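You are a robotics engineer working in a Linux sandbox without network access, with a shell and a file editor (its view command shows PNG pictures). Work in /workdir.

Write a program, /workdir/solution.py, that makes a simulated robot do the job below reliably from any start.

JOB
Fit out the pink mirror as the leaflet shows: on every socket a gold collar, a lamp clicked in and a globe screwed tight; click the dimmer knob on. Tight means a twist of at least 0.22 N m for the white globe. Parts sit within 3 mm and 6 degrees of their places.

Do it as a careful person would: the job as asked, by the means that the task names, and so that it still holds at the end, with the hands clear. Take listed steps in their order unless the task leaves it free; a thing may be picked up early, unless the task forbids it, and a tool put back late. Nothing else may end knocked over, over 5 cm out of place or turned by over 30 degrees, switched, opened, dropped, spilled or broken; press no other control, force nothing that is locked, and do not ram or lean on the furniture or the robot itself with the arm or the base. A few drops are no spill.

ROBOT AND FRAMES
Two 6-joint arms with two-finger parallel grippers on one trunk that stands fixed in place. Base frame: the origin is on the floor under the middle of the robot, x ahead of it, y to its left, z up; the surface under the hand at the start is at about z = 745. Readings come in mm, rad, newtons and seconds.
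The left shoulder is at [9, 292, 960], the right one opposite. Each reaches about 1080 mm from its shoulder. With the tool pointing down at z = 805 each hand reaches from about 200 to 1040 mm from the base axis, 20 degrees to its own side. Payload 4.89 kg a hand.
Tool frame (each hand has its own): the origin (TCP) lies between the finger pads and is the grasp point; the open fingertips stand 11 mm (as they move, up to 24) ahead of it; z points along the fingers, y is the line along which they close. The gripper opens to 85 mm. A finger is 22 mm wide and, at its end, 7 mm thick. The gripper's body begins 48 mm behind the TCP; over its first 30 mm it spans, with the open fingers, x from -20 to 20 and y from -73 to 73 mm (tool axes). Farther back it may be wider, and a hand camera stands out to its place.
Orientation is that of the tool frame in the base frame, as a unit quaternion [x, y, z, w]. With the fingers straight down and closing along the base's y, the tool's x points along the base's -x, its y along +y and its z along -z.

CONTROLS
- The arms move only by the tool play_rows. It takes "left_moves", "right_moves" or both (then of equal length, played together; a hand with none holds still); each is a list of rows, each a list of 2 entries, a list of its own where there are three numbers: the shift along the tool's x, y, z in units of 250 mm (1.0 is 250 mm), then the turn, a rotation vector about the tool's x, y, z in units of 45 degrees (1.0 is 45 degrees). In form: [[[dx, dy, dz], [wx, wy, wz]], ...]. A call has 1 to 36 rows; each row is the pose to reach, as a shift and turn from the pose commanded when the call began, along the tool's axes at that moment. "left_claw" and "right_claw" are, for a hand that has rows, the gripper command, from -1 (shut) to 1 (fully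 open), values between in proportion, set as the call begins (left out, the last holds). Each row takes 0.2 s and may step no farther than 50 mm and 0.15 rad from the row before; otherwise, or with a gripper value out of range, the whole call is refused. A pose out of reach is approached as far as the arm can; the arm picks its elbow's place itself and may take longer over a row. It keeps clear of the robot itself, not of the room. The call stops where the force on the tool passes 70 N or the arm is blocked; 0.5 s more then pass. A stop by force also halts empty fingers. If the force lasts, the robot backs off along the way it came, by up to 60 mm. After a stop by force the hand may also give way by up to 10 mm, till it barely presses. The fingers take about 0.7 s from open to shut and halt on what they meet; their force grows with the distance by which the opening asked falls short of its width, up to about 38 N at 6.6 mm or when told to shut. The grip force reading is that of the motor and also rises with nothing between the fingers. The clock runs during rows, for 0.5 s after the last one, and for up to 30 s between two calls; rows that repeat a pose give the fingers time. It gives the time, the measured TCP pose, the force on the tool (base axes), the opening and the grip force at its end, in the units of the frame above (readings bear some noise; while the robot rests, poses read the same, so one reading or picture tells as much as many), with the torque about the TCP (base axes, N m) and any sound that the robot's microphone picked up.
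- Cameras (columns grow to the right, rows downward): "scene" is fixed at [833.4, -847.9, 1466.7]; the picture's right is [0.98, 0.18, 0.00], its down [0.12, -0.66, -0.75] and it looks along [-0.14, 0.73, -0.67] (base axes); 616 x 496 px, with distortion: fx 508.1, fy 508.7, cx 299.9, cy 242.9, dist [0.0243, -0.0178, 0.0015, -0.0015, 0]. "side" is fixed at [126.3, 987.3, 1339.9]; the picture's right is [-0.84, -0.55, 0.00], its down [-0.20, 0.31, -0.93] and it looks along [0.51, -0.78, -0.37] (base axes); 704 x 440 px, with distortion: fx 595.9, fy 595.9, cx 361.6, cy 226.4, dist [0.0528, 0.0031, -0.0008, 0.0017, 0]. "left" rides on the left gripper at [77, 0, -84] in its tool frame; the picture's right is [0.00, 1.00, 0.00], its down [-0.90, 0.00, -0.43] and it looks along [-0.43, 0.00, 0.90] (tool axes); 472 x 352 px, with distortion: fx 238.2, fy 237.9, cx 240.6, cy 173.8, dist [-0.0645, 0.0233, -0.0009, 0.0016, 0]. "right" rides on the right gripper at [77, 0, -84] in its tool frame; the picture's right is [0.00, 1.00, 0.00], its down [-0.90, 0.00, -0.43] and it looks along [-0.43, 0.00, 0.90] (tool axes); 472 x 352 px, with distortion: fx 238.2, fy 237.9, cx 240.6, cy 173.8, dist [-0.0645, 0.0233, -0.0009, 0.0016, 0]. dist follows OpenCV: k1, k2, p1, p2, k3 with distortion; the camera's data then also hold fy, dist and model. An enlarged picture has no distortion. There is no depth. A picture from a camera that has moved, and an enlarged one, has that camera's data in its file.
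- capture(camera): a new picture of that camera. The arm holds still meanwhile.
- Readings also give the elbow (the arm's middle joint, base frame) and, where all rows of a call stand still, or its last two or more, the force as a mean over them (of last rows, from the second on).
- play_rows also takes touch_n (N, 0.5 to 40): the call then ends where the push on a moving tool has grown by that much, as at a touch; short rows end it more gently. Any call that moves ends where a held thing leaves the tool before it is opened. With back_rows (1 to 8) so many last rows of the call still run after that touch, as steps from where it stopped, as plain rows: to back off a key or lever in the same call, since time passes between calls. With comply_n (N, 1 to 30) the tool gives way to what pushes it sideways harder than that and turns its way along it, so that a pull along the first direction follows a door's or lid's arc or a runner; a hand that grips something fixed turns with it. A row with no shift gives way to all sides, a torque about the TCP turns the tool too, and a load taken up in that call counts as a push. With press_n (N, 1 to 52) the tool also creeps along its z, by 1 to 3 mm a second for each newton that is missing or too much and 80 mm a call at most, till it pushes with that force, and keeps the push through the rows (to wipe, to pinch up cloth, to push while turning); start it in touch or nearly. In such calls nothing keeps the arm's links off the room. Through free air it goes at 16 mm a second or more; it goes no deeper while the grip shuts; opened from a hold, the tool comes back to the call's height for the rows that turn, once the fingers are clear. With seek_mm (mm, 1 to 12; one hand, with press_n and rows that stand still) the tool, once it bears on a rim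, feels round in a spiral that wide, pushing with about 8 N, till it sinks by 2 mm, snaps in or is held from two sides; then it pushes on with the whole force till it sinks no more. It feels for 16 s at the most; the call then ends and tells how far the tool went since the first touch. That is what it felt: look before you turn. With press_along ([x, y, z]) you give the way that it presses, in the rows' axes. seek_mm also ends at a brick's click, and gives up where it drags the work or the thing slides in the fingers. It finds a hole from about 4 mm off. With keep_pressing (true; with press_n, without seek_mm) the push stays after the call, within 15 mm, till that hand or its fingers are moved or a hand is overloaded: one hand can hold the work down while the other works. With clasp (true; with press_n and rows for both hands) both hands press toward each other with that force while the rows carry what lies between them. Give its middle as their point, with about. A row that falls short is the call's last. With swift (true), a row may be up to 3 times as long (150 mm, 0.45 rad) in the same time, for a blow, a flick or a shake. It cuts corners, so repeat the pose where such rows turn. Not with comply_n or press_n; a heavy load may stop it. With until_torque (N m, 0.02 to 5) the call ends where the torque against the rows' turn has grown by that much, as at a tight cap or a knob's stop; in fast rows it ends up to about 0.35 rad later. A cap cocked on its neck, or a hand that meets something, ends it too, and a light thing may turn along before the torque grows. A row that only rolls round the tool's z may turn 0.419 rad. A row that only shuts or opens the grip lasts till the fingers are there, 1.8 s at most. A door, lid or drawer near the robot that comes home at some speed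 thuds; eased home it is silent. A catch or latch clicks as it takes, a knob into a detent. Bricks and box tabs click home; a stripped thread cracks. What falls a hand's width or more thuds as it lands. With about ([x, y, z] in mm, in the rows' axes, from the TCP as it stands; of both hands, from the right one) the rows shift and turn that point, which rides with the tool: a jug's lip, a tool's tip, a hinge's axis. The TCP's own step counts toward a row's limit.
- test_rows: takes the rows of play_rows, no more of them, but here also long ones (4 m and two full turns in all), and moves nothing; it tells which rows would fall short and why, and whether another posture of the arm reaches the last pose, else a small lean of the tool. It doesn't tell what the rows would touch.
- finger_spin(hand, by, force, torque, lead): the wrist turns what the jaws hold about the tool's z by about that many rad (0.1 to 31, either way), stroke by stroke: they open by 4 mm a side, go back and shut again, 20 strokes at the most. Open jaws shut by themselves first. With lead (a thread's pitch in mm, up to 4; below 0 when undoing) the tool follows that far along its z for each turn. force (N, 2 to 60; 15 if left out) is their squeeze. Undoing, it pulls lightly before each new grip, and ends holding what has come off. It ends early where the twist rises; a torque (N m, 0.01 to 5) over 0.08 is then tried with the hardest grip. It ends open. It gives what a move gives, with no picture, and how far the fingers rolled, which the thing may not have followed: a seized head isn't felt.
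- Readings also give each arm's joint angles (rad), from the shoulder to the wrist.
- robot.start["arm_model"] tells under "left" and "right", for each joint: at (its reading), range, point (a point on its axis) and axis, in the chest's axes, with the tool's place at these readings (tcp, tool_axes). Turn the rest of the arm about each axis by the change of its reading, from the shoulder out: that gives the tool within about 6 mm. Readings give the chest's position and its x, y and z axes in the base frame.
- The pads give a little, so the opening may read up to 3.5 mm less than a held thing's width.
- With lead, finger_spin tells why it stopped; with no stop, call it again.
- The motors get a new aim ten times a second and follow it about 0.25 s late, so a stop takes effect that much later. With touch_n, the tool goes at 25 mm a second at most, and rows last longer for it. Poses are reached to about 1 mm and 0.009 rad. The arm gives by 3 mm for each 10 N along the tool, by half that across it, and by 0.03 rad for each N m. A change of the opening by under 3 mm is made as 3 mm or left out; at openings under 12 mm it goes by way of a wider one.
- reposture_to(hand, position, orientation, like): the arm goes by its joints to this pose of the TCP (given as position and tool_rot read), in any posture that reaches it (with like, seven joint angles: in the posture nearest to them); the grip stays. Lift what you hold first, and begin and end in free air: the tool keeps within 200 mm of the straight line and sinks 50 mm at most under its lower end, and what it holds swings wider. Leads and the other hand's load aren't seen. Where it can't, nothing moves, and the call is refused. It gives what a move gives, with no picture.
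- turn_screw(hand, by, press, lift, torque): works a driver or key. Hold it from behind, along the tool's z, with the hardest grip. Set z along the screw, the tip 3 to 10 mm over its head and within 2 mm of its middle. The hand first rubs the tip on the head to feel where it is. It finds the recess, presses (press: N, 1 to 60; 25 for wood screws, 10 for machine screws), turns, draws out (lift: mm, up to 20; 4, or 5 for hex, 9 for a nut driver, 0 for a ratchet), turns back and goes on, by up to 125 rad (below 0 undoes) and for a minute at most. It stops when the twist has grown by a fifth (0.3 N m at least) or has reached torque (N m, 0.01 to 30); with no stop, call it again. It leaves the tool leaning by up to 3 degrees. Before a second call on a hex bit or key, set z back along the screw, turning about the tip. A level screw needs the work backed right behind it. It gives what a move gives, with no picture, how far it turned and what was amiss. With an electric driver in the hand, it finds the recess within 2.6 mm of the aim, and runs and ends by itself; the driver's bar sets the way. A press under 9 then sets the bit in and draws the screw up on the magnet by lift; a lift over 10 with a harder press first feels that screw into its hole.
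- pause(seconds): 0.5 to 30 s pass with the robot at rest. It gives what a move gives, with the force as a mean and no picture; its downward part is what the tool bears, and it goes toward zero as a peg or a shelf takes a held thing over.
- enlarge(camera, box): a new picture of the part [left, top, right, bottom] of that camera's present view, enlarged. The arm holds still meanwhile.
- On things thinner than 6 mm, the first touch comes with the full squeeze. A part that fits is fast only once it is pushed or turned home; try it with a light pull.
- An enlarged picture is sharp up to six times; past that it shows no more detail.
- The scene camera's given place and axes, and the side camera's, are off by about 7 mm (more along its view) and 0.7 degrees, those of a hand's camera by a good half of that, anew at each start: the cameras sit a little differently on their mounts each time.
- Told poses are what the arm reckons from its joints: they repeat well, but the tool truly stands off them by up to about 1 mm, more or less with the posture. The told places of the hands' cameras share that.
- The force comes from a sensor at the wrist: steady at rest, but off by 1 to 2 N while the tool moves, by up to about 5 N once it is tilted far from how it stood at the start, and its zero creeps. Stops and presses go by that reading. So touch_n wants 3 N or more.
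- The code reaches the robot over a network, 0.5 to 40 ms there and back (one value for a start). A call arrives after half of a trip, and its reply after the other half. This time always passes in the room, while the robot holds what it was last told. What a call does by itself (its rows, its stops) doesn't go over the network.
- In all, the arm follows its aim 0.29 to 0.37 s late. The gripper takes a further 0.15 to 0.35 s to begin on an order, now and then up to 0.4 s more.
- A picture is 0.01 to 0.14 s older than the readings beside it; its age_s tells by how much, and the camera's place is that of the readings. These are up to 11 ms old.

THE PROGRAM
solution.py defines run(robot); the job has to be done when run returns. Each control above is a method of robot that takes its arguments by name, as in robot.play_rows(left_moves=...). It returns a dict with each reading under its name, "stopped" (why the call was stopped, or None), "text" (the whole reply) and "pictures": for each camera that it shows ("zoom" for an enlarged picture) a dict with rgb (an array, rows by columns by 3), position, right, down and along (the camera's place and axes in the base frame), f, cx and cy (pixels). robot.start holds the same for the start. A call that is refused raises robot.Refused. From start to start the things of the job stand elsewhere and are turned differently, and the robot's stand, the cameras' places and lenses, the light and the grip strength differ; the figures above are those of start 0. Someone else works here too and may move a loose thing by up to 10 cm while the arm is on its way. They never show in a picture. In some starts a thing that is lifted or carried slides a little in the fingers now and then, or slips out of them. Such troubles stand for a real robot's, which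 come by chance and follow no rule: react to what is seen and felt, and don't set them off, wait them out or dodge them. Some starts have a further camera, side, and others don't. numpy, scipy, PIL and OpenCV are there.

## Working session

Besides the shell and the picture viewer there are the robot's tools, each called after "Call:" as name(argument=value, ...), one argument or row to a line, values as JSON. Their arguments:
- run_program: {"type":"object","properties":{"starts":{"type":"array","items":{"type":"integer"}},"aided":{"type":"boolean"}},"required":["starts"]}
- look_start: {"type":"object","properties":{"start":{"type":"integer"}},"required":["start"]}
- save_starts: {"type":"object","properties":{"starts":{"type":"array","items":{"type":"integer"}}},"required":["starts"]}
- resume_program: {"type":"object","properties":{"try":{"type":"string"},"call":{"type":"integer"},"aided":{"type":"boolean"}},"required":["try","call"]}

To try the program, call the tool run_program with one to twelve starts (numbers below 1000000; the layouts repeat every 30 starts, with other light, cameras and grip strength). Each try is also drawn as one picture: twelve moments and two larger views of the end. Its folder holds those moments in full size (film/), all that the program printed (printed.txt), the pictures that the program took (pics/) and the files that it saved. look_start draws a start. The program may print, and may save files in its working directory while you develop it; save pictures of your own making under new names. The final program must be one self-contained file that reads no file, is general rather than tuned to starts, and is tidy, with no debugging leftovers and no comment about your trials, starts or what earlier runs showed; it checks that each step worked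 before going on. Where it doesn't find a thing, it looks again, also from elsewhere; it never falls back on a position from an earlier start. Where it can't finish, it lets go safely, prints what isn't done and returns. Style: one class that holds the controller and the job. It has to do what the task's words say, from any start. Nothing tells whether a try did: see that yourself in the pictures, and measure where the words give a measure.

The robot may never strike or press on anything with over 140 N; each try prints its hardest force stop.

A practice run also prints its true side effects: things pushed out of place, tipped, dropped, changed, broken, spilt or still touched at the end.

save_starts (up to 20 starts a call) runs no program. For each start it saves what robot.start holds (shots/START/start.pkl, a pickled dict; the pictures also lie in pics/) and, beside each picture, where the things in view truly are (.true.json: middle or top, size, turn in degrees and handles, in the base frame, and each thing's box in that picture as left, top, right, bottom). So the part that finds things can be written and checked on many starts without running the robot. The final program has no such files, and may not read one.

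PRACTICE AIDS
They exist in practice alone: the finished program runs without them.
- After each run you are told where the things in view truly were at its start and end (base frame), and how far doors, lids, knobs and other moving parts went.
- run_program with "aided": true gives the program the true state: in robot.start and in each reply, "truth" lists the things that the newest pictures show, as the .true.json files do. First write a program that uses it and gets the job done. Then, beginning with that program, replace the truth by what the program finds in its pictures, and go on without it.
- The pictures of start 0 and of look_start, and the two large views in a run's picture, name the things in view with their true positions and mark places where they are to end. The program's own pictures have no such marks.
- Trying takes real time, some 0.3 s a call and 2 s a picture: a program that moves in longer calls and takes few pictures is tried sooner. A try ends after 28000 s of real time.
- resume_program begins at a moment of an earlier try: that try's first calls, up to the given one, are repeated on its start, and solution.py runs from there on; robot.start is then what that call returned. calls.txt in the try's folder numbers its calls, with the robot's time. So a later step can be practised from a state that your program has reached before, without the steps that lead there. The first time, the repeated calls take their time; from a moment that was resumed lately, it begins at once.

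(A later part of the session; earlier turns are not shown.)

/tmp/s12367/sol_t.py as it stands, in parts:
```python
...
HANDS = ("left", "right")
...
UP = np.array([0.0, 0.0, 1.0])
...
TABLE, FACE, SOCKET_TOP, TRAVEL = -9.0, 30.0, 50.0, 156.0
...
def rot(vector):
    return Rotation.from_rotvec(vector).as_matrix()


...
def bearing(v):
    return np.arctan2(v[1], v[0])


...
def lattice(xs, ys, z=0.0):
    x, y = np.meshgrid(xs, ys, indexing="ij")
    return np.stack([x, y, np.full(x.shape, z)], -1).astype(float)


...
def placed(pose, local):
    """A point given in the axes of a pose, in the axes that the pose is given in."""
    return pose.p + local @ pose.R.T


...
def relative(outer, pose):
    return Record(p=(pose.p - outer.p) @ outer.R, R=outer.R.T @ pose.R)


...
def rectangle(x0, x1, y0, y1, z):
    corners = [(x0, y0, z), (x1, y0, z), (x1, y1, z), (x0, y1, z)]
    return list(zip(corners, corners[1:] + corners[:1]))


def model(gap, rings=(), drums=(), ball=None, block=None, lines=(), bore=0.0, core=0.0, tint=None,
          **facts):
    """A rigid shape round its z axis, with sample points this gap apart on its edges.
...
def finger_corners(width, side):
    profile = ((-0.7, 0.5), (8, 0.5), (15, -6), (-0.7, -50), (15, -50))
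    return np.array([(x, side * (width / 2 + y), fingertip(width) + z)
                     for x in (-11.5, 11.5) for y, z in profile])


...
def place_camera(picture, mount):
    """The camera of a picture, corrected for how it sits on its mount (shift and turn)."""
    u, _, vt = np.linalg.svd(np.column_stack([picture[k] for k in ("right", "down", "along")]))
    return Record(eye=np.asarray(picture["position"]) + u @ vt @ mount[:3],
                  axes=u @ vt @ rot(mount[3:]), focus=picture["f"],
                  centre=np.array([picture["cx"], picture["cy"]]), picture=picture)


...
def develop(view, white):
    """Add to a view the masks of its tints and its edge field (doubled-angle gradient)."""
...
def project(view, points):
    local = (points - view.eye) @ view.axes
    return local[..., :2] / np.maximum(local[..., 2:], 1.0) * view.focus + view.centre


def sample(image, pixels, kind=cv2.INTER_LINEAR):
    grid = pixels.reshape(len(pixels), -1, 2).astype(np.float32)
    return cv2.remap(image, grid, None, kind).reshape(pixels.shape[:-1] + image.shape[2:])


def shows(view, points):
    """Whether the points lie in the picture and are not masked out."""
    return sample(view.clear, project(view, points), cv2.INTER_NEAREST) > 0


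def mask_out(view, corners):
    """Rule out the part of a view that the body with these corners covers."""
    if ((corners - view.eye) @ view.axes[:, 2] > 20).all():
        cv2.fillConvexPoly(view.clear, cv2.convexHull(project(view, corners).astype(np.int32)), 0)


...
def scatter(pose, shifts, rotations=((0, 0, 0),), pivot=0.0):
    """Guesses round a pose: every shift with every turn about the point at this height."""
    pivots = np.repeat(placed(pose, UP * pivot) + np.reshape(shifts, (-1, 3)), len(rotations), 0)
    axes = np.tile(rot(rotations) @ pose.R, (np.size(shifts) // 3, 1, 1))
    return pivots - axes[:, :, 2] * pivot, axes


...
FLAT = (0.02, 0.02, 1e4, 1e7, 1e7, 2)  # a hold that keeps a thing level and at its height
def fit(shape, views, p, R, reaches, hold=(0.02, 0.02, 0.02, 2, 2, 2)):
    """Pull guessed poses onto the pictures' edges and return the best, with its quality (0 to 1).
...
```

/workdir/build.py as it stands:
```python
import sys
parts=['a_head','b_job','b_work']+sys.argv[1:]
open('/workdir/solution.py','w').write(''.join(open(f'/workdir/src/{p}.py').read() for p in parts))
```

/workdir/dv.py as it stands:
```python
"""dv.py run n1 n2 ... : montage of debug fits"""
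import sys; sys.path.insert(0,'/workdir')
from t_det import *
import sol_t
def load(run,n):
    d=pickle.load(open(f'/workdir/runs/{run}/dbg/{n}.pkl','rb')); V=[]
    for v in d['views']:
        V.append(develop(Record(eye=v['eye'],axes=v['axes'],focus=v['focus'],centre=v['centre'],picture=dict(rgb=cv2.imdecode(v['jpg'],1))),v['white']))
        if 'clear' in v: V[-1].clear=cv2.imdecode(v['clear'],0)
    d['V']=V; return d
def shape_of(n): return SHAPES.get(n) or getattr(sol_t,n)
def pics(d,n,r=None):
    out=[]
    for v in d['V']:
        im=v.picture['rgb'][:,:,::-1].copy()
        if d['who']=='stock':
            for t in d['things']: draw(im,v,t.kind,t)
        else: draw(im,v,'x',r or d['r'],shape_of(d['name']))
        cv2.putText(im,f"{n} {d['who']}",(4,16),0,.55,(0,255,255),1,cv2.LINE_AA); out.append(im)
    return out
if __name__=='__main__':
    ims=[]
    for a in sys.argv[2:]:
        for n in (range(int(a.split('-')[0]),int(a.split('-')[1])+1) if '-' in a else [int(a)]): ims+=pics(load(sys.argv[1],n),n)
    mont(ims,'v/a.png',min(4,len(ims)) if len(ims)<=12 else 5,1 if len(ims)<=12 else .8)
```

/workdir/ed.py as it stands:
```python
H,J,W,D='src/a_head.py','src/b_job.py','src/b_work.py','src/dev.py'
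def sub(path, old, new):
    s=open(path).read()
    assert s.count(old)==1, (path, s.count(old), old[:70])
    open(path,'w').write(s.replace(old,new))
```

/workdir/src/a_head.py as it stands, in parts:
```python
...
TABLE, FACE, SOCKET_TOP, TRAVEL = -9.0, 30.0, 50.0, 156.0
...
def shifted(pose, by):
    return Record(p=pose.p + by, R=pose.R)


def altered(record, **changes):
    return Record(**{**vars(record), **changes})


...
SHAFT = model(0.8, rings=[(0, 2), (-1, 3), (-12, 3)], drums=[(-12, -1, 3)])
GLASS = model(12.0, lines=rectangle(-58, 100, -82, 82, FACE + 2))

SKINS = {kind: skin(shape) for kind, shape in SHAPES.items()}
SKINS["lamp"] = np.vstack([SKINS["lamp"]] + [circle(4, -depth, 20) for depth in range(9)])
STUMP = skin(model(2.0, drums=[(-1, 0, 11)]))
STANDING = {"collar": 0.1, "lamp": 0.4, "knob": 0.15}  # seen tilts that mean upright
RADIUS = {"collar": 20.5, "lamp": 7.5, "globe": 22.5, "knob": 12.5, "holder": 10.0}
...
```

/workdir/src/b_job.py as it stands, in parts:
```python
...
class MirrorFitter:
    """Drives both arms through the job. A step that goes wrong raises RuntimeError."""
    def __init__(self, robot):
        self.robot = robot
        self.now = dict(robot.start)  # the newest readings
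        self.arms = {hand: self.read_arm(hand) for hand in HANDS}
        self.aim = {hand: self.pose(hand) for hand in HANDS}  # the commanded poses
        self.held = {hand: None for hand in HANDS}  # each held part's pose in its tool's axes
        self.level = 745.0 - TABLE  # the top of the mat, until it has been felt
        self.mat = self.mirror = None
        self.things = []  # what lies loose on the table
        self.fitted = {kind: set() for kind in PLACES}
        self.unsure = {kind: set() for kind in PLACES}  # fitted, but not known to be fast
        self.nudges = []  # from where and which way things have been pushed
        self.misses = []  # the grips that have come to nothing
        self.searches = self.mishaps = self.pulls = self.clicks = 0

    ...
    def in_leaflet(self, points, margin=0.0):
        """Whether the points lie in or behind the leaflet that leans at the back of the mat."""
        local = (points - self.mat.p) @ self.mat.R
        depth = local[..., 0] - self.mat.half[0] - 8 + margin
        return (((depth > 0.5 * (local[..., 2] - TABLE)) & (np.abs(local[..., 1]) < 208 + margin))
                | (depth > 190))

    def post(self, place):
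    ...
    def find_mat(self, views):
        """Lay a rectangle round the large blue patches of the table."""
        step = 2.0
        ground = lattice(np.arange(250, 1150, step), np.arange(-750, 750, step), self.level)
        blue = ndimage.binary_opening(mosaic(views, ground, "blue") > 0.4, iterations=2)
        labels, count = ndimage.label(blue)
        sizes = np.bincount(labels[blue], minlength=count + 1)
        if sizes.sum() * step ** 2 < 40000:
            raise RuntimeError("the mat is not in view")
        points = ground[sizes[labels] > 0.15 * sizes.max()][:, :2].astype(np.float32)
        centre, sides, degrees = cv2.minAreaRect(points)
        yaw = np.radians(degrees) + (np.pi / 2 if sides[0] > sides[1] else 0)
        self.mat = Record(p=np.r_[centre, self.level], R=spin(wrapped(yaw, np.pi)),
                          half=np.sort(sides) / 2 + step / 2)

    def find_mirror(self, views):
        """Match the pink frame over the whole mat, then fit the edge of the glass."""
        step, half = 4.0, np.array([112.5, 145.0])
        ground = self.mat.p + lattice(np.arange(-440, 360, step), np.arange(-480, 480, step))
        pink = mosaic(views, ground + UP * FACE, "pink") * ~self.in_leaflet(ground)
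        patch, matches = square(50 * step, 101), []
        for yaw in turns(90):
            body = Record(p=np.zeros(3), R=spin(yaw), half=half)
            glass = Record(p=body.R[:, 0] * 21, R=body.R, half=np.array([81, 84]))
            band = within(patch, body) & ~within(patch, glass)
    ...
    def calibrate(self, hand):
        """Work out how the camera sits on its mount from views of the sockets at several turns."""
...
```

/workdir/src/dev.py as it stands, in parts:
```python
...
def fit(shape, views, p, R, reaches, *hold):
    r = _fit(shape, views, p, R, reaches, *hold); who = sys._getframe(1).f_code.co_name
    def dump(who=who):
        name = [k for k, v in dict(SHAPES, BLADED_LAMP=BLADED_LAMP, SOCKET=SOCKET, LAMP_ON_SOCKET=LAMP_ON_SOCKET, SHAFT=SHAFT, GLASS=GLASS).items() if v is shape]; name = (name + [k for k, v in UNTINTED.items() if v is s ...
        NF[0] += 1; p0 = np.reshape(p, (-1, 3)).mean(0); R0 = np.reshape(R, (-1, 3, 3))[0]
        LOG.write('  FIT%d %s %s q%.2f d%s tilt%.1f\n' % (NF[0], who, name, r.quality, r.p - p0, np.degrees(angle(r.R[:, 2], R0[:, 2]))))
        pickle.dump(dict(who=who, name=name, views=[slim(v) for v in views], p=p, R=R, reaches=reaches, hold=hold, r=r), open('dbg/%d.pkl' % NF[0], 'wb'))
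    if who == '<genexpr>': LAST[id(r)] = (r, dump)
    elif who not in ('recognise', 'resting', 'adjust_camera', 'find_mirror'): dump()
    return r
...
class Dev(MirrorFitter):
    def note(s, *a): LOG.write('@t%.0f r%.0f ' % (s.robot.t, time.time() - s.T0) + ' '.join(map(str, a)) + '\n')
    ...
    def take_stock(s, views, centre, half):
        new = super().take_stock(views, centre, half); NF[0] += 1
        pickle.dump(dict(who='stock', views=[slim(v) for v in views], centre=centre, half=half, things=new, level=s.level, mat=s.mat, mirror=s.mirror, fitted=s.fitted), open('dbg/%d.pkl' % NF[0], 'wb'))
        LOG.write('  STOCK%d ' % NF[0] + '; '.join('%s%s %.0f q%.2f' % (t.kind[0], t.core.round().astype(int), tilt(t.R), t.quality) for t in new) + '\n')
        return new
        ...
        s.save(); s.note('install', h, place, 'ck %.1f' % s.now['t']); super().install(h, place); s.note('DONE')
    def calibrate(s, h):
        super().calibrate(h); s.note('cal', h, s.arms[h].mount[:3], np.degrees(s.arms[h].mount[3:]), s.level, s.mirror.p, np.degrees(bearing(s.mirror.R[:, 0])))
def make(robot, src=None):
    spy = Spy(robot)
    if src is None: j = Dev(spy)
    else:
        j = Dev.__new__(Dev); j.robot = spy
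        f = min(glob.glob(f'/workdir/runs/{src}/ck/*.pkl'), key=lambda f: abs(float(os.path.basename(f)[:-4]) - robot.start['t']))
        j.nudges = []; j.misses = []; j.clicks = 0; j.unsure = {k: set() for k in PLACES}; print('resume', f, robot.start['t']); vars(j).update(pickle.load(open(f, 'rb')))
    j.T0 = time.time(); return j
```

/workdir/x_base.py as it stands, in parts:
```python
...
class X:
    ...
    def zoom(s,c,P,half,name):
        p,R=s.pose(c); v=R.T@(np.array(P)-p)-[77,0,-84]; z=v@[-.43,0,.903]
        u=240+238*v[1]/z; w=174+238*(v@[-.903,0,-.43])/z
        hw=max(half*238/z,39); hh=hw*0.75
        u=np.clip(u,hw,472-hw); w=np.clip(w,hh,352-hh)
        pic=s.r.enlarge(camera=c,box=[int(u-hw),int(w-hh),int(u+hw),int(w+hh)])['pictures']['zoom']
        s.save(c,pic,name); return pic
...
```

```bash
cd /workdir && cat t_mir.py; ls runs/041_start170/pics | grep zoom.png | head -8; python3 - <<'EOF'
import cv2,glob,numpy as np
ims=[]
for r in ('170','168'):
    fs=sorted(glob.glob(f'/workdir/runs/041_start{r}/pics/*zoom.png'))
    ims.append(np.hstack([cv2.resize(cv2.imread(fs[i]),None,fx=2,fy=2,interpolation=cv2.INTER_CUBIC) for i in (1,3)]))
cv2.imwrite('/workdir/v/a.png',np.vstack(ims))
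EOF
```

```text
import sys, json, glob, pickle, cv2, numpy as np
src = ''.join(open(f'src/{n}.py').read() for n in ('a_head','b_job','b_work'))
exec(src)
np.set_printoptions(precision=2, suppress=True, linewidth=200)
def pic(f):
    d = json.load(open(f[:-4]+'.json')); d['rgb'] = cv2.imread(f)[..., ::-1].copy(); return d
def views_of(run, k=0):
    fs = sorted(glob.glob(f'runs/{run}/pics/*_zoom.png'))
    fs = [f for f in fs if json.load(open(f[:-4]+'.json'))['f'] < 300][4*k:4*k+4]
    return [develop(place_camera(pic(fs[i+1]), np.zeros(6)), table_colour(pic(fs[i]))) for i in (0, 2)]
def job():
    j = MirrorFitter.__new__(MirrorFitter); j.level = 754.0; j.mat = j.mirror = None; return j
if __name__ == '__main__':
    for k in range(3):
        vs = views_of(sys.argv[1], k); j = job(); j.find_mat(vs)
        _fit = fit
        def fit(shape, views, p, R, *a):
            r = _fit(shape, views, p, R, *a); print('  start', p.mean(0), np.degrees(bearing(R[1][:, 0])), 'q', r.quality); return r
        j.find_mirror(vs); fit = _fit
        print(j.mat.p, np.degrees(bearing(j.mat.R[:,0])), j.mat.half, 'mirror', j.mirror.p, np.degrees(bearing(j.mirror.R[:,0])))
        if k == 0:
            ground = j.mat.p + lattice(np.arange(-300, 300, 1.), np.arange(-400, 400, 1.))
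            ims = [sample(v.picture['rgb'], project(v, ground + UP * FACE)) for v in vs]
            pink = mosaic(vs, ground + UP * FACE, 'pink')
            cv2.imwrite('v/a.png', np.vstack([np.hstack(ims)[..., ::-1], np.hstack([np.dstack([pink*255]*3)]*2).astype(np.uint8)]))
003_zoom.png
004_zoom.png
005_zoom.png
006_zoom.png
010_zoom.png
013_zoom.png
015_zoom.png
016_zoom.png
```

View /workdir/v/a.png

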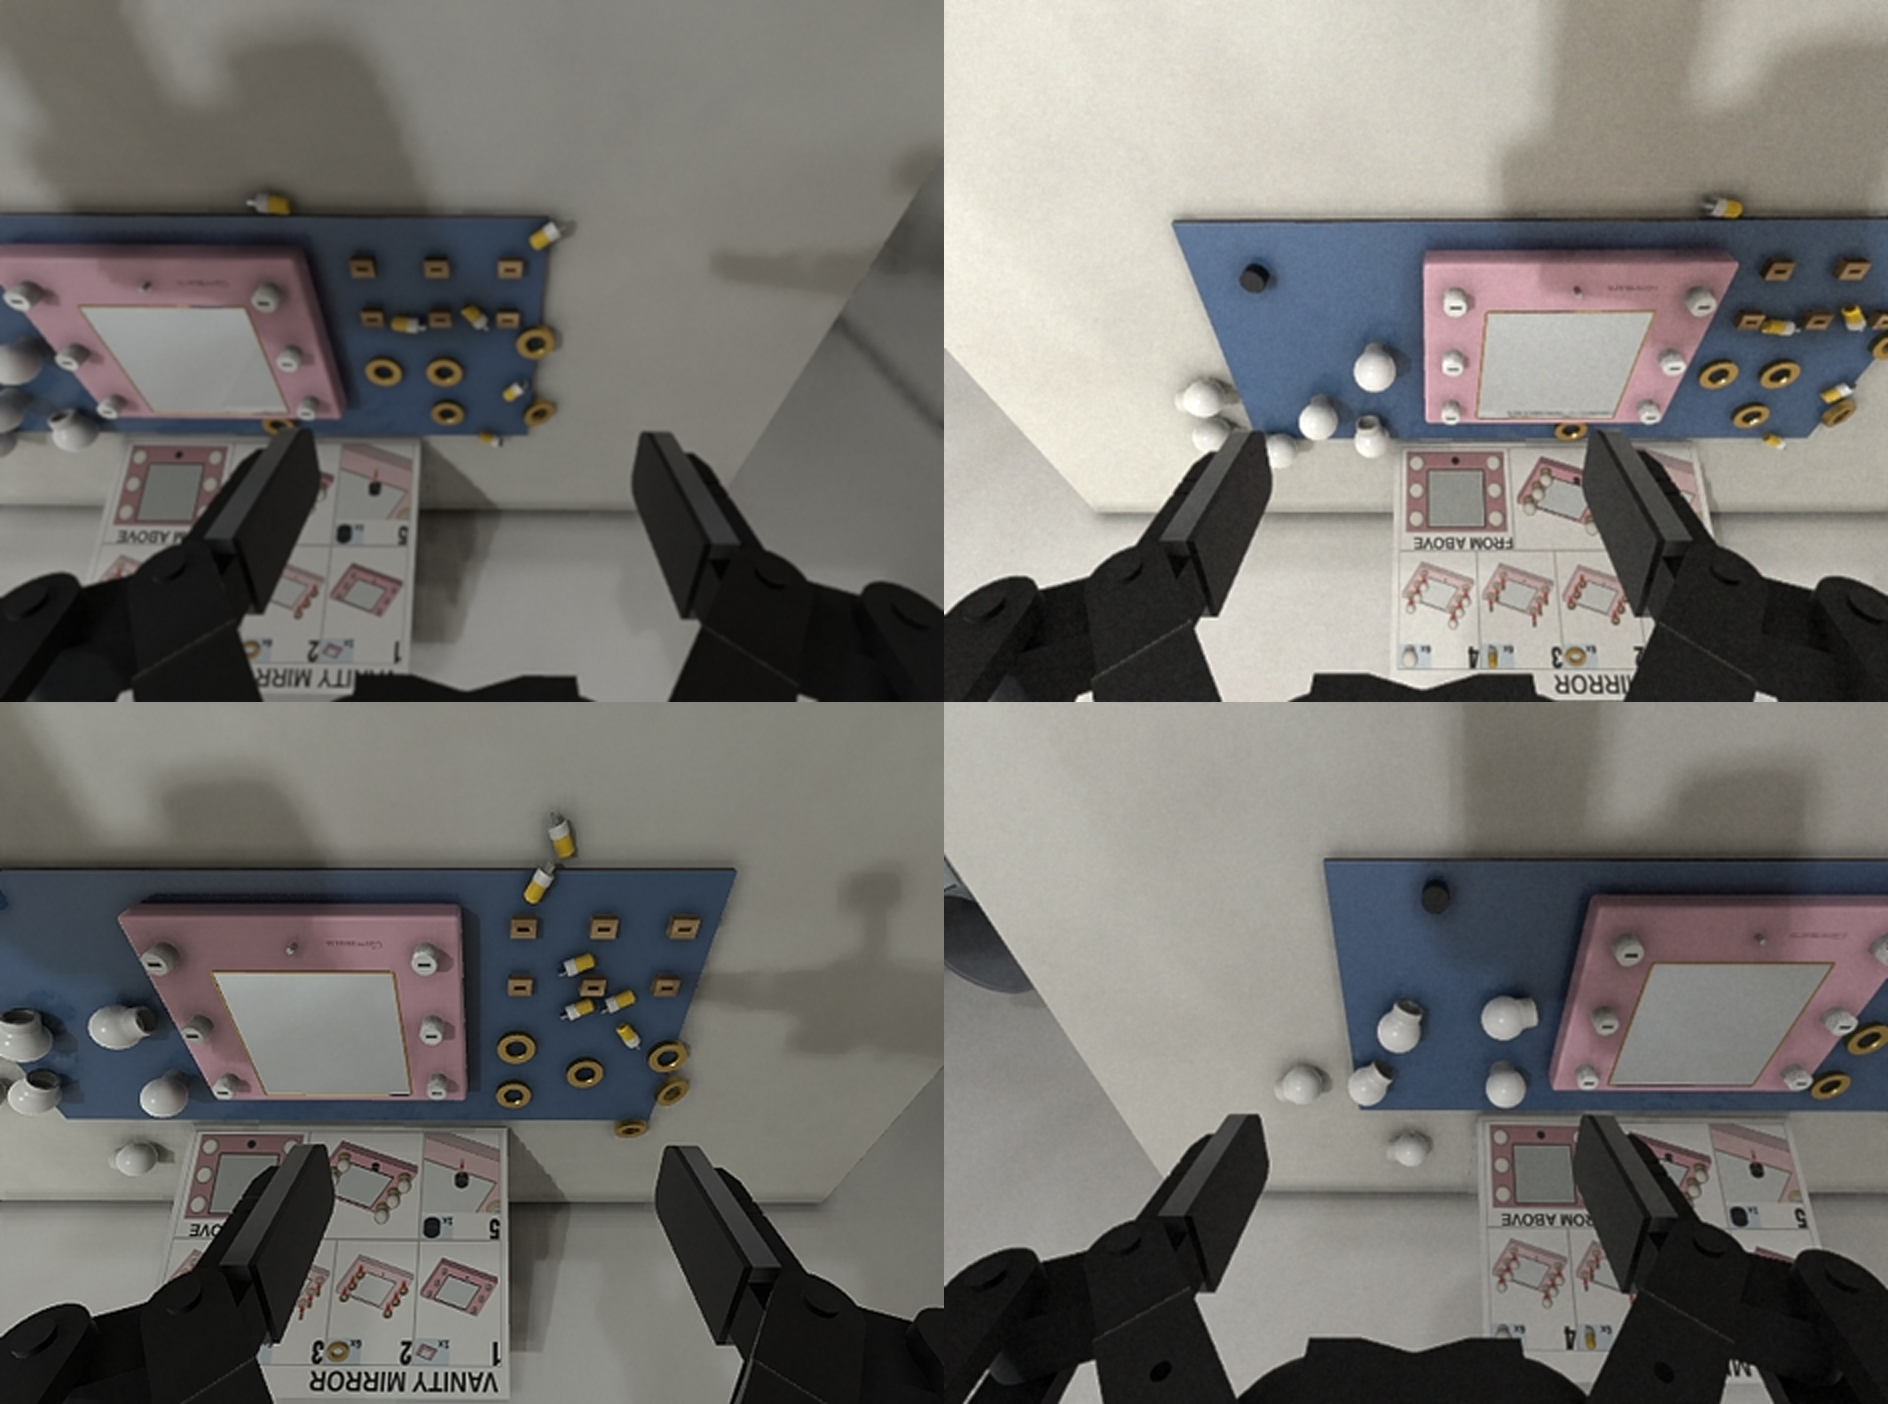

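```bash
cd /workdir && cat > t_leaf3.py <<'EOF'
from dv import *
import glob, json
def pic(f):
    d = json.load(open(f[:-4]+'.json')); d['rgb'] = cv2.imread(f)[..., ::-1].copy(); return d
def wide(run):
    f=sorted(glob.glob(f'runs/{run}/ck/*.pkl'),key=lambda f: float(os.path.basename(f)[:-4]))[0]
    d=pickle.load(open(f,'rb'))
    fs = sorted(glob.glob(f'runs/{run}/pics/*_zoom.png'))[:4]; V=[]
    for h,f in zip(HANDS,fs[1::2]):
        arm=d['arms'][h]; P=pic(f); v=develop(place_camera(P,arm.mount),arm.white); raw=place_camera(P,np.zeros(6))
        R=raw.axes@arm.camera.R.T; tool=Record(p=raw.eye-R@arm.camera.p,R=R)
        for s in (1,-1): mask_out(v,placed(tool,finger_corners(85,s)))
        V.append(v)
    return d,V
if __name__=='__main__':
    acc=0;cnt=0
    for run in sys.argv[1:]:
        d,V=wide(run); mat=d['mat']
        g=lattice(np.arange(-20,330,.5),np.arange(-240,240,.5)); s,y=g[...,0],g[...,1]
        pts=placed(mat,np.stack([mat.half[0]*0+161+8+s*0.4472,y,TABLE+s*0.8944],-1))
        for v in V:
            im=sample(v.picture['rgb'].astype(np.float32),project(v,pts))/np.median(v.picture['rgb']); ok=(shows(v,pts)&(im.mean(-1)>0.3))[...,None]
            acc=acc+im*ok;cnt=cnt+ok
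    im=np.clip(acc/np.maximum(cnt,1)*170,0,255).astype(np.uint8)[::-1,::-1,::-1].copy()
    for s in range(0,330,20): cv2.putText(im,str(s),(2,int(700-(s+20)*2)+4),0,.4,(0,0,255)); cv2.line(im,(28,int(700-(s+20)*2)),(40,int(700-(s+20)*2)),(0,0,255))
    for y in range(-220,240,20): cv2.putText(im,str(y),(int(480-y*2)-12,696),0,.35,(0,0,255)); cv2.line(im,(int(480-y*2),672),(int(480-y*2),684),(0,0,255))
    cv2.imwrite('v/a.png',cv2.resize(im,None,fx=1.7,fy=1.7))
EOF
python3 t_leaf3.py 041_start163 041_start165 041_start166 041_start169 041_start161
```

```text
(no output)
```

View /workdir/v/a.png

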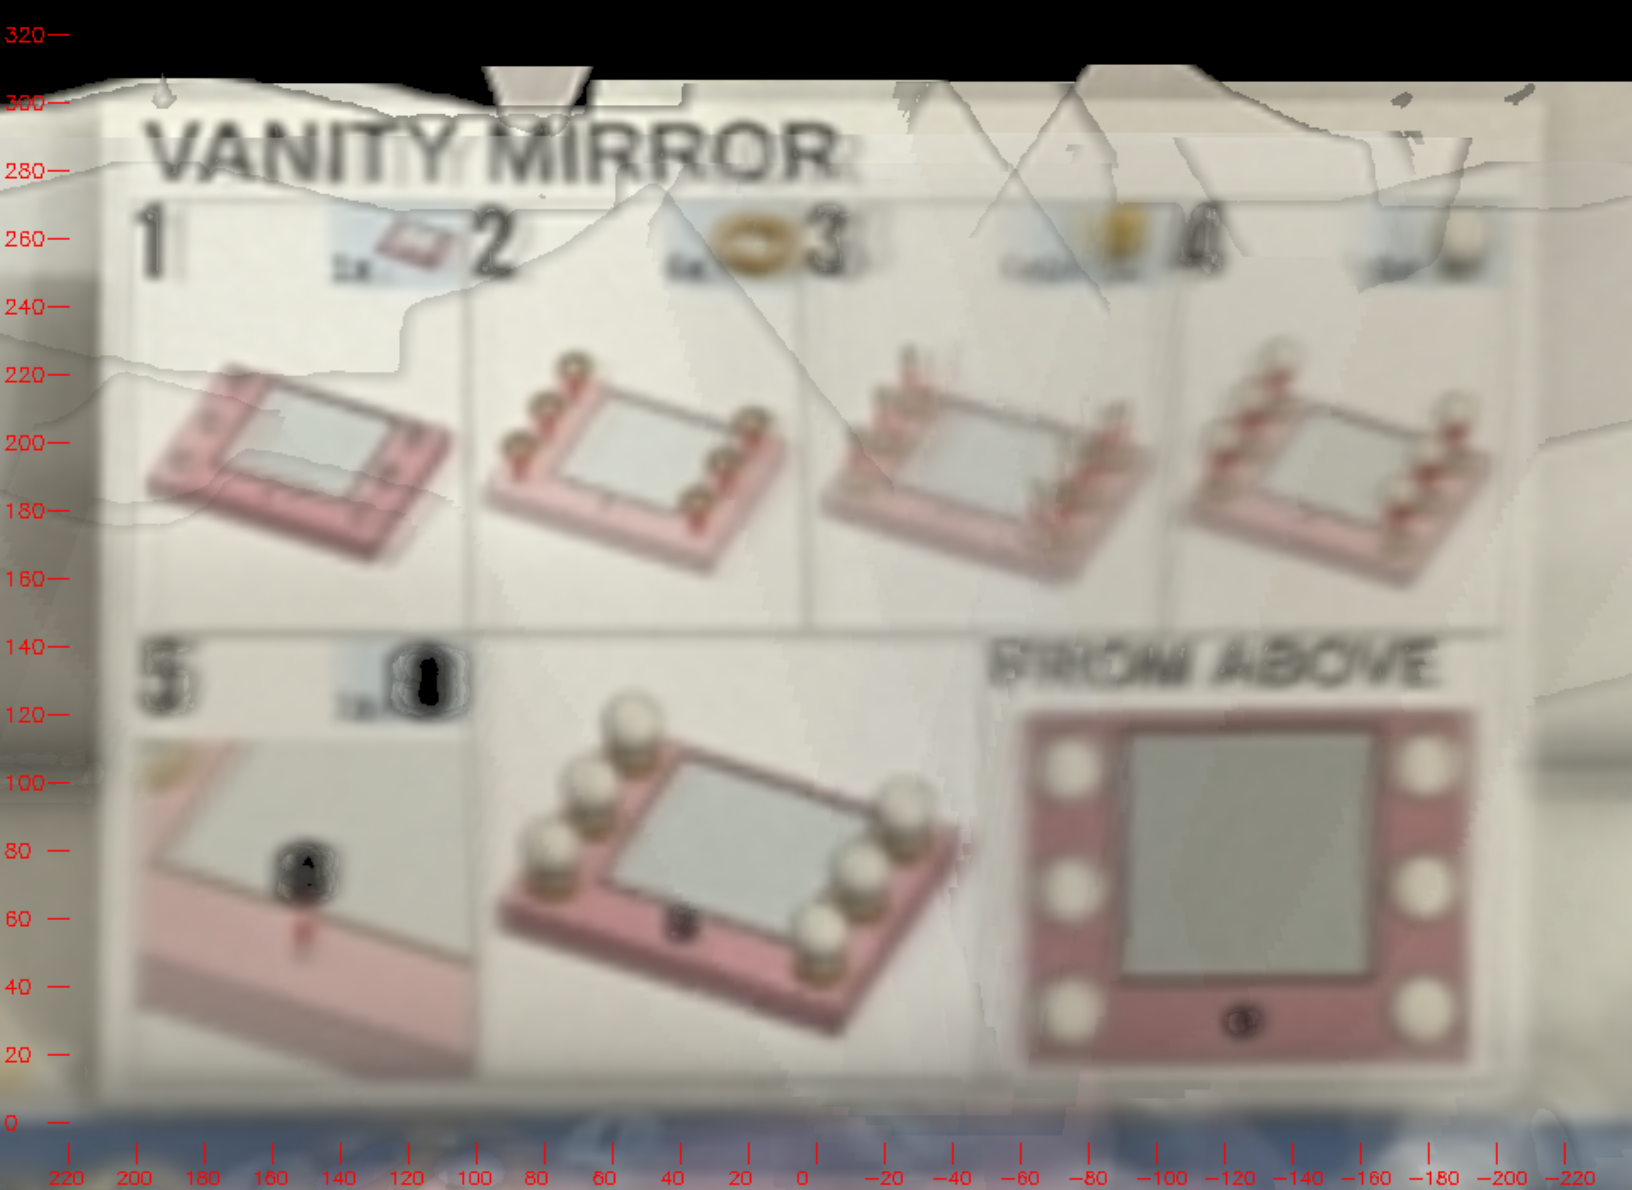

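```bash
cd /workdir && cat > t_leaf4.py <<'EOF'
from t_leaf3 import *
from multiprocessing import Pool
L = model(12.0, lines=np.array(rectangle(4, 301, -210, 210, 0) + rectangle(18, 122, -192, -62, 0) + rectangle(43, 116, -164, -90, 0)) @ rot([0, np.arctan(2), 0]))
def one(run):
    d,V=wide(run); mat=d['mat']; t0=time.time()
    g=Record(p=placed(mat,np.array([mat.half[0]+8,0,TABLE])),R=mat.R)
    r=fit(L,V,*scatter(g,lattice(np.arange(-10,21,10),np.arange(-50,51,10)),np.outer([-0.08,-0.04,0,0.04,0.08],UP)),(8,4,2),FLAT)
    return '%s %2d %s yaw %.1f q%.2f %.1fs'%(run,int(run[9:])%30,relative(g,r).p,np.degrees(bearing(r.R[:,0])),r.quality,time.time()-t0)
runs=sorted((r[5:] for r in glob.glob('runs/04[01]_*')+glob.glob('runs/038_start5[4-9]')+glob.glob('runs/039_start14[4-9]')),key=lambda r:int(r[9:])%30)
with Pool(8) as P:
    for s in P.map(one,runs): print(s)
EOF
python3 t_leaf4.py
```

```text
040_start150  0 [-0.3  2.4 -0. ] yaw -0.4 q0.64 2.5s
040_start151  1 [  2.9 -11.3  -0. ] yaw 0.4 q0.57 2.1s
040_start152  2 [ 1.5  0.4 -0. ] yaw 0.3 q0.50 2.1s
040_start153  3 [ 1.5  1.2 -0. ] yaw -0.3 q0.62 1.5s
040_start154  4 [ 1.9 53.6 -0. ] yaw -0.1 q0.67 2.5s
040_start155  5 [ 0.7  0.5 -0. ] yaw -0.6 q0.60 2.6s
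040_start156  6 [-1.7  0.3  0. ] yaw 0.0 q0.61 1.5s
040_start157  7 [-1.1  4.  -0. ] yaw 0.6 q0.50 2.2s
040_start158  8 [-0.7  1.8 -0. ] yaw 0.3 q0.60 1.4s
040_start159  9 [-2.2  0.7 -0. ] yaw -0.5 q0.52 1.8s
040_start160 10 [-1.5  1.7 -0. ] yaw -0.6 q0.55 2.0s
041_start161 11 [-4.1 -3.  -0. ] yaw -0.8 q0.57 1.6s
041_start162 12 [ 3.1 12.5 -0. ] yaw -0.1 q0.45 2.0s
041_start163 13 [-0.7  0.4 -0. ] yaw 0.1 q0.54 2.1s
040_start164 14 [ 5.5 23.4 -0. ] yaw -1.2 q0.57 2.1s
041_start165 15 [-0.6  0.5 -0. ] yaw -0.1 q0.58 1.6s
041_start166 16 [-3.4  1.2  0. ] yaw 0.1 q0.60 1.7s
041_start167 17 [ 5.6  3.7 -0. ] yaw -1.4 q0.54 1.8s
041_start168 18 [  6.7 -14.7  -0. ] yaw -1.2 q0.54 1.3s
041_start169 19 [ 1.4 -2.3 -0. ] yaw -0.5 q0.55 1.5s
041_start170 20 [-1.6 21.8  0. ] yaw -0.7 q0.48 2.1s
041_start171 21 [-1.9 -1.2 -0. ] yaw 0.2 q0.53 2.0s
041_start172 22 [2.3 5.5 0. ] yaw 1.3 q0.66 1.5s
041_start173 23 [ 1.8  1.3 -0. ] yaw -0.1 q0.60 1.8s
038_start54 24 [-1.2  1.8  0. ] yaw 0.3 q0.61 1.3s
038_start57 27 [ 12.2 -14.7   0. ] yaw -0.8 q0.48 1.2s
038_start59 29 [-5.3  1.5 -0. ] yaw -1.3 q0.50 1.3s
```

```bash
cd /workdir && python3 - <<'EOF'
from ed import *
sub(H, '''GLASS = model(12.0, lines=rectangle(-58, 100, -82, 82, FACE + 2))
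''', '''GLASS = model(12.0, lines=rectangle(-58, 100, -82, 82, FACE + 2))
# The sheet and its drawing from above. It leans back from its foot, rising by two to one.
LEAFLET = model(12.0, lines=np.array(rectangle(4, 301, -210, 210, 0)
                                     + rectangle(18, 122, -192, -62, 0)
                                     + rectangle(43, 116, -164, -90, 0)) @ rot([0, np.arctan(2), 0]))
''')
sub(J, '''        self.mat = self.mirror = None
''', '''        self.mat = self.leaflet = self.mirror = None
''')
sub(J, '''        """Whether the points lie in or behind the leaflet that leans at the back of the mat."""
        local = (points - self.mat.p) @ self.mat.R
        depth = local[..., 0] - self.mat.half[0] - 8 + margin
        return (((depth > 0.5 * (local[..., 2] - TABLE)) & (np.abs(local[..., 1]) < 208 + margin))
                | (depth > 190))
''', '''        """Whether the points lie in or behind the leaflet, or in the wall behind the mat."""
        depth, aside, height = np.moveaxis((points - self.leaflet.p) @ self.leaflet.R, -1, 0)
        in_wall = (points - self.mat.p) @ self.mat.R[:, 0] + margin > self.mat.half[0] + 198
        return in_wall | ((depth + margin > height / 2) & (np.abs(aside) < 211 + margin))
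''')
sub(J, '''                          half=np.sort(sides) / 2 + step / 2)
''', '''                          half=np.sort(sides) / 2 + step / 2)
        self.find_leaflet(views)

    def find_leaflet(self, views):
        """Fit the leaflet along the back of the mat, where it is given room even if unseen."""
        behind = Record(p=placed(self.mat, np.array([self.mat.half[0] + 8, 0, TABLE])), R=self.mat.R)
        tried = scatter(behind, lattice([-6, 6, 18], np.arange(-120, 121, 12)) @ behind.R.T,
                        np.outer([-0.04, 0, 0.04], UP))
        seen = fit(LEAFLET, views, *tried, (8, 4, 2), FLAT)
        self.leaflet = seen if seen.quality > 0.3 else behind
''')
sub(D, "not in ('recognise', 'resting', 'adjust_camera', 'find_mirror')", "not in ('recognise', 'resting', 'adjust_camera', 'find_mirror', 'find_leaflet')")
sub(D, "mat=s.mat, mirror", "mat=s.mat, leaflet=s.leaflet, mirror")
sub(D, "    def calibrate(s, h):", "    def find_leaflet(s, v):\n        super().find_leaflet(v); s.note('leaflet', relative(s.mat, s.leaflet).p - [s.mat.half[0] + 8, 0, 0], '%.1f' % np.degrees(bearing(s.leaflet.R[:, 0])), getattr(s.leaflet, 'quality', None))\n    def calibrate(s, h):")
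sub(D, "vars(j).update(pickle.load(open(f, 'rb')))", "vars(j).update(pickle.load(open(f, 'rb')))\n        if not hasattr(j, 'leaflet'): j.leaflet = Record(p=placed(j.mat, np.array([j.mat.half[0] + 4.6, 1.2, TABLE])), R=j.mat.R)")
EOF
grep -n "self.mat and" src/b_job.py
cat > t_leaf4.py <<'EOF'
from t_leaf3 import *
from multiprocessing import Pool
def one(run):
  try:
    d,V=wide(run); t0=time.time(); j=MirrorFitter.__new__(MirrorFitter); j.level=d['level']; j.find_mat(V); r=j.leaflet
    a='%s %2d %s yaw %.1f q%.2f %.1fs'%(run,int(run[9:])%30,relative(j.mat,r).p-[j.mat.half[0]+8,0,0],np.degrees(bearing(r.R[:,0])),getattr(r,'quality',0),time.time()-t0)
    V=[altered(v,**vars(place_camera(v.picture,np.zeros(6)))) for v in V]; j.level=754.; j.find_mat(V); u=j.leaflet
    return a+'   raw %s q%.2f'%(u.p-r.p,getattr(u,'quality',0))
  except Exception as e: return run+' '+repr(e)[:60]
runs=sorted((r[5:] for r in glob.glob('runs/04[01]_*')+glob.glob('runs/03[128]_start5[4-9]')),key=lambda r:int(r[9:])%30)
with Pool(8) as P:
    for s in P.map(one,runs): print(s)
EOF
python3 t_leaf4.py; awk 'length>100{print FILENAME": "FNR}' src/a_head.py src/b_*.py
```

```text
93:            blocked = self.mat and self.in_leaflet(placed(pose, hand_outline(0, 0)), 10).any()
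171:        if self.mat and self.in_leaflet(camera_path, 115).any():
040_start150  0 [-0.2  2.3 -9. ] yaw -0.3 q0.64 2.0s   raw [1.5 1.4 0.7] q0.62
040_start151  1 [  2.6 -11.6  -9. ] yaw 0.3 q0.57 2.0s   raw [ 8.1 -3.2  0.4] q0.43
040_start152  2 [ 1.4  0.4 -9. ] yaw 0.3 q0.49 2.0s   raw [-9.4 -9.3  0.1] q0.43
040_start153  3 [ 1.4  1.2 -9. ] yaw -0.3 q0.61 1.9s   raw [8.8 1.3 0.4] q0.52
040_start154  4 [ 2.1 53.7 -9. ] yaw -0.2 q0.67 1.7s   raw [3.1 2.  0.6] q0.63
040_start155  5 [ 0.7  0.6 -9. ] yaw -0.6 q0.60 1.8s   raw [3.8 5.6 0.4] q0.51
040_start156  6 [-1.9  0.5 -9. ] yaw -0.0 q0.60 1.9s   raw [-4.3  1.4  0.5] q0.53
040_start157  7 [-1.3  4.  -9. ] yaw 0.6 q0.50 1.7s   raw [12.   0.5 -0.3] q0.45
040_start158  8 [-1.2  1.9 -9. ] yaw 0.3 q0.59 1.3s   raw [10.  -1.2  0.5] q0.50
040_start159  9 [-2.2  0.6 -9. ] yaw -0.5 q0.52 1.3s   raw [4.5 7.6 0.6] q0.49
040_start160 10 [-1.6  2.3 -9. ] yaw -0.6 q0.54 2.2s   raw [-5.8 -1.6  0.5] q0.47
041_start161 11 [-4. -3. -9.] yaw -0.9 q0.57 1.8s   raw [ 5.   2.2 -0.4] q0.54
041_start162 12 [ 3.1 12.5 -9. ] yaw -0.1 q0.45 2.1s   raw [-3.3 -1.6  0.5] q0.33
041_start163 13 [-0.5 -2.7 -9. ] yaw 0.0 q0.53 1.7s   raw [-2.9 -1.6  1. ] q0.49
040_start164 14 [ 5.5 23.4 -9. ] yaw -1.2 q0.56 2.1s   raw [4.3 0.3 0.6] q0.45
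041_start165 15 [-0.5  0.5 -9. ] yaw -0.2 q0.57 1.8s   raw [-2.4  0.5  0.3] q0.52
041_start166 16 [-3.3  1.1 -9. ] yaw 0.1 q0.60 1.8s   raw [-0.4  5.7  0.4] q0.48
041_start167 17 [ 5.7  3.8 -9. ] yaw -1.4 q0.53 1.6s   raw [-1.8 -2.8  0.6] q0.47
041_start168 18 [  6.8 -14.8  -9. ] yaw -1.2 q0.54 1.8s   raw [ 7.1  4.2 -0.2] q0.43
041_start169 19 [ 1.5 -1.6 -9. ] yaw -0.2 q0.55 1.7s   raw [6.7 3.5 0.6] q0.56
041_start170 20 [-1.1 21.5 -9. ] yaw -0.5 q0.48 1.8s   raw [0.6 0.3 0.1] q0.45
041_start171 21 [-1.6 -1.1 -9. ] yaw 0.2 q0.53 1.8s   raw [-0.1  2.2 -0.2] q0.52
041_start172 22 [ 2.4  5.5 -9. ] yaw 1.3 q0.66 1.7s   raw [-2.6  0.2  0.5] q0.57
041_start173 23 [-0.4  1.4 -9. ] yaw -0.2 q0.60 1.7s   raw [-3.2  2.7  0.7] q0.52
038_start54 24 [-1.2  1.8 -9. ] yaw 0.3 q0.61 1.7s   raw [ 8.1  0.9 -0. ] q0.48
031_start55 25 [ 2.1 18.5 -9. ] yaw -1.2 q0.62 1.4s   raw [-0.1  1.2  0.2] q0.50
032_start56 26 [-0.9 -0.3 -9. ] yaw -0.6 q0.52 1.3s   raw [-2.9 -3.2  1.3] q0.46
038_start57 27 [ 12.3 -14.7  -9. ] yaw -0.8 q0.48 1.4s   raw [-9.   3.6  0.6] q0.37
031_start58 28 [ 1.  -0.8 -9. ] yaw 0.6 q0.44 1.0s   raw [-4.2  3.5  0.6] q0.51
038_start59 29 [-5.4  1.5 -9. ] yaw -1.3 q0.50 1.3s   raw [-1.  -4.9  1.1] q0.51
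src/a_head.py: 272
src/b_job.py: 270
```

```bash
cd /workdir && python3 - <<'EOF'
from ed import *
sub(H, '''LEAFLET = model(12.0, lines=np.array(rectangle(4, 301, -210, 210, 0)
                                     + rectangle(18, 122, -192, -62, 0)
                                     + rectangle(43, 116, -164, -90, 0)) @ rot([0, np.arctan(2), 0]))
''', '''LEAFLET = model(12.0, lines=(rectangle(4, 301, -210, 210, 0) + rectangle(18, 122, -192, -62, 0)
                             + rectangle(43, 116, -164, -90, 0)) @ rot([0, np.arctan(2), 0]))
''')
sub(J, '''        behind = Record(p=placed(self.mat, np.array([self.mat.half[0] + 8, 0, TABLE])), R=self.mat.R)
''', '''        behind = shifted(self.mat, self.mat.R @ [self.mat.half[0] + 8, 0, TABLE])
''')
EOF
awk 'length>100{print FILENAME": "FNR}' src/a_head.py src/b_*.py; python3 t_leaf4.py | sed -n '5p;17p'; cat t_mock.py | head -70; python3 build.py dev d_x
```

```text
040_start154  4 [ 2.1 53.7 -9. ] yaw -0.2 q0.67 2.2s   raw [3.1 2.  0.6] q0.63
041_start166 16 [-3.3  1.1 -9. ] yaw 0.1 q0.60 1.3s   raw [-0.4  5.7  0.4] q0.48
"""t_mock.py first last [move]: kinematic dry run of the whole job (no physics, no vision)"""
from t_det import *
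import sol_t, t_park, collections, copy, io, contextlib
KIND={'gold collar':'collar','yellow lamp capsule':'lamp','white globe':'globe'}
def mk(kind,core,axis):
    R=frame(axis,[.3,.8,.1]); return Record(kind=kind,core=np.array(core,float),R=R,p=np.array(core,float)-R[:,2]*SHAPES[kind].core,quality=.6,failures=0)
sol_t.closure=lambda *a:1
def ffit(shape,views,p,R,*a): return Record(p=np.reshape(p,(-1,3)).mean(0),R=np.reshape(R,(-1,3,3))[0],quality=.7)
class Mock(MirrorFitter):
    def __init__(s,i,seed,move):
        st=pickle.load(open(f'shots/{i%30}/start.pkl','rb')); super().__init__(Record(start=st,Refused=KeyError)); s.rng=rng=np.random.default_rng(seed); s.rows=0; s.bad=collections.Counter(); s.gap=(999,); s.count=collections.Counter()
        pic=st['pictures']['scene']; s.find_mat([develop(place_camera(pic,np.zeros(6)),table_colour(pic))]); t_park.j=s; s.matok=abs(s.mat.half[0]-162)<8 and abs(s.mat.half[1]-385)<25
        T=truth(i%30); m=[t for t in T if 'mirror' in t['name']][0]
        s.mirror=Record(p=np.r_[m['centre'][:2],s.level],R=spin(np.radians(m['yaw']+90)),half=np.array([112.5,145]))
        s.world=[]
        s.mat=Record(p=s.mat.p if i%30 in(2,7,9) else s.mirror.p+[20,0,0],R=np.eye(3),half=np.array([162.,380]))
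        for x in (-113,-51):
            for y in (199,271,343): s.world.append(mk('holder',placed(s.mat,np.array([x,y,10.])),UP)); s.world[-1].R=s.mat.R
        for t in T:
            if t['name'] in KIND: s.add(KIND[t['name']],np.array(t['centre']),t['tilt']<30,move)
        for kind,n,c in (('lamp',6,(-80,260)),('globe',6,(60,-330)),('knob',1,(-110,-320))):
            while sum(t.kind==kind for t in s.world)<n: s.add(kind,placed(s.mat,np.r_[c,0.]),kind=='knob',1,130)
    def add(s,kind,c,up,move,far=100):
        for k in range(300):
            d=heading(s.rng.uniform(0,7))*(far*np.sqrt(s.rng.uniform())*(s.rng.uniform()<move or k>0)); p=c+d; fl=s.floor(p)
            if kind=='lamp' and up and (k or d.any()): up=False
            tilt,_,h=[q for q in SHAPES[kind].poses if (q[0]==0)==up or kind=='collar'][0]
            t=mk(kind,np.r_[p[:2],fl+h],spin(s.rng.uniform(0,7))@rot([0,np.radians(tilt),0])@UP); body=placed(t,SKINS[kind][::9])
            s.things=[o for o in s.world if not(up and kind=='lamp' and o.kind=='holder')]
            if (s.relief(t)(body,1)<=body[:,2]+1.5).all() and not s.in_leaflet(body,2).any() and not within(p,s.mirror): break
        s.things=[]; s.world.append(t)
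    def call(s,control,**a):
        h='left' if 'left_moves' in a else 'right'; o=OTHER[h]; rows=a[h+'_moves']; assert len(rows)<=36; last=s.aim[h]; q6=s.now[h+'_joint angles'][6]
        who=[]; fr=sys._getframe(1)
        while fr.f_code.co_name not in('fit_one','work'):
            if fr.f_code.co_name not in('play','move','slide','travel','attempt'): who.append(fr.f_code.co_name)
            fr=fr.f_back
        full=' '.join(who); who='<'.join(who[:2]); oc=t_park.caps(o,s.pose(o).p,s.pose(o).R); s.rows+=len(rows)+2.5
        if h+'_claw' in a: s.now[h+'_width']=max((a[h+'_claw']+1)*42.5,s.stop_at if a[h+'_claw']<0.1 and who.startswith(('set_grip<close_on','set_grip<regrip')) else 0)
        for n,(d,w) in enumerate(rows):
            P=compose(s.aim[h],Record(p=np.array(d)*250,R=rot(np.array(w)*np.pi/4))); st=relative(last,P); w=rotvec(st.R)
            if np.linalg.norm(st.p)>50 or np.linalg.norm(w)>(0.419 if np.linalg.norm(w[:2])<1e-6 else 0.15): s.bad['step '+who]+=1
            q=s.joints(h,P.p,P.R)
            if q is None: s.bad[('reach-end ' if n==len(rows)-1 else 'reach ')+who]+=1
            else:
                if abs(q[6]-q6)>2: s.bad['wrap '+who]+=1
                q6=q[6]; s.now[h+'_joint angles']=q
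                if oc is not None and (n%3==0 or n==len(rows)-1) and not any(k in full for k in('hand_over','show','park hover')):
                    s.gap=min(s.gap,(round(t_park.gap(t_park.caps(h,P.p,P.R),oc)),who,h,tuple(P.p.round().astype(int).tolist())))
            pts=placed(P,hand_outline(round(s.width(h)),round(s.width(h))))
            if s.in_leaflet(pts[pts[:,2]<s.level+270],2).any(): s.bad['leaflet '+who]+=1; os.environ.get('V') and print('leaf',who,n,len(rows),relative(s.mat,P).p,P.R[:,0].round(1),P.R[:,2].round(1),((pts[s.in_leaflet(pts,2)]-P.p)@P.R)[:1],file=sys.stderr)
            if s.held[h]: pts=np.vstack([pts,placed(compose(P,s.held[h]),SKINS[s.held[h].kind][::30])])
            if pts[:,2].min()<s.level+95 and not any(k in who for k in('lower','press','roll','regrip','let_go','touch','pull','nudge','set_down')):
                keep=s.things; s.things=[t for t in s.world if t is not s.target]; hh=s.relief(Record(core=P.p))(pts,0); s.things=keep
                if (hh>pts[:,2]+.5).any(): s.bad['hit '+who]+=1
            last=P
        s.now[h+'_position']=last.p; s.now[h+'_tool_rot']=Rotation.from_matrix(last.R).as_quat()
        return {'stopped':None,'text':'heard: snap',h+'_wrist_force':[0,0,0],h+'_torque':[0,0,0]}
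    stop_at=0; target=None
    def look(s,*a): s.count['pics']+=1; return None
    def find_mat(s,v):
        if v[0] is not None and s.mat is None: super().find_mat(v)
    def find_mirror(s,v): pass
    def adjust_camera(s,*a): pass
    def prepare(s):
        for h in HANDS: s.move(h,Record(p=np.array([430,230*SIDE[h],s.level+330]),R=frame([np.sin(.26),0,-np.cos(.26)],[-1,0,0])),opening=85)
        for h in HANDS: s.calibrate(h)
        for h,c in s.patches(): s.scan(h,c)
    def feel(s,h,goal,step=5):
        shift=goal-s.pose(h).p; who=sys._getframe(1).f_code.co_name; k={'touch_level':18/32,'set_down':45/52}.get(who,1); s.slide(h,shift*k,step); return k<1
```

Call:
resume_program(
  try="041_start166",
  call=205,
)

```text
start 166: the program ran to its end; ended at 307 s after 12 calls; force stops 0; side effects: none; picture: runs/042_start166/film.png
truly, at the start (base frame, mm): pink vanity mirror middle [705.0, 10.0, 779.0], turned -90.0 degrees; gold collar middle [845.0, 344.0, 758.0], turned 175.0 degrees; gold collar middle [830.0, 283.0, 758.0], turned -90.0 degrees; gold collar middle [830.0, 211.0, 758.0], turned -90.0 degrees; gold collar middle [756.0, 355.0, 758.0], turned -90.0 degrees; gold collar middle [731.0, 285.0, 758.0], turned -123.0 degrees; gold collar middle [742.0, 197.0, 758.0], turned 131.0 degrees; yellow lamp capsule middle [838.0, 401.0, 752.0], turned 101.0 degrees; white globe middle [810.0, -190.0, 781.0], turned -90.0 degrees; yellow lamp capsule middle [907.0, 238.0, 753.0], turned -155.0 degrees; white globe middle [718.0, -352.0, 775.0], turned -140.0 degrees; yellow lamp capsule middle [675.0, 211.0, 774.0], turned -90.0 degrees; white globe middle [900.0, -247.0, 770.0], turned -104.0 degrees; yellow lamp capsule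 middle [533.0, 224.0, 753.0], turned 105.0 degrees; white globe middle [725.0, -190.0, 781.0], turned -90.0 degrees; yellow lamp capsule middle [531.0, 265.0, 752.0], turned 163.0 degrees
truly, at the end (base frame, mm): pink vanity mirror middle [705.0, 10.0, 779.0], turned -90.0 degrees; gold collar middle [705.0, 125.0, 788.0], turned 149.0 degrees; gold collar middle [626.0, -105.0, 788.0], turned -89.0 degrees; gold collar middle [783.0, -104.0, 788.0], turned -111.0 degrees; gold collar middle [628.0, 125.0, 788.0], turned -44.0 degrees; gold collar middle [783.0, 125.0, 788.0], turned -102.0 degrees; gold collar middle [705.0, -104.0, 788.0], turned 166.0 degrees; yellow lamp capsule middle [838.0, 401.0, 752.0], turned 101.0 degrees; white globe middle [810.0, -190.0, 781.0], turned -90.0 degrees; yellow lamp capsule middle [907.0, 238.0, 753.0], turned -155.0 degrees; white globe middle [718.0, -352.0, 775.0], turned -140.0 degrees; yellow lamp capsule middle [783.0, -105.0, 814.0], turned -89.0 degrees; white globe middle [900.0, -247.0, 770.0], turned -104.0 degrees; yellow lamp capsule middle [533.0, 224.0, 753.0], turned 105.0 degrees; white globe middle [725.0, -190.0, 781.0], turned -90.0 degrees; yellow lamp capsule middle [531.0, 265.0, 752.0], turned 163.0 degrees
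resume /workdir/runs/041_start166/ck/285.2.pkl 285.2
```

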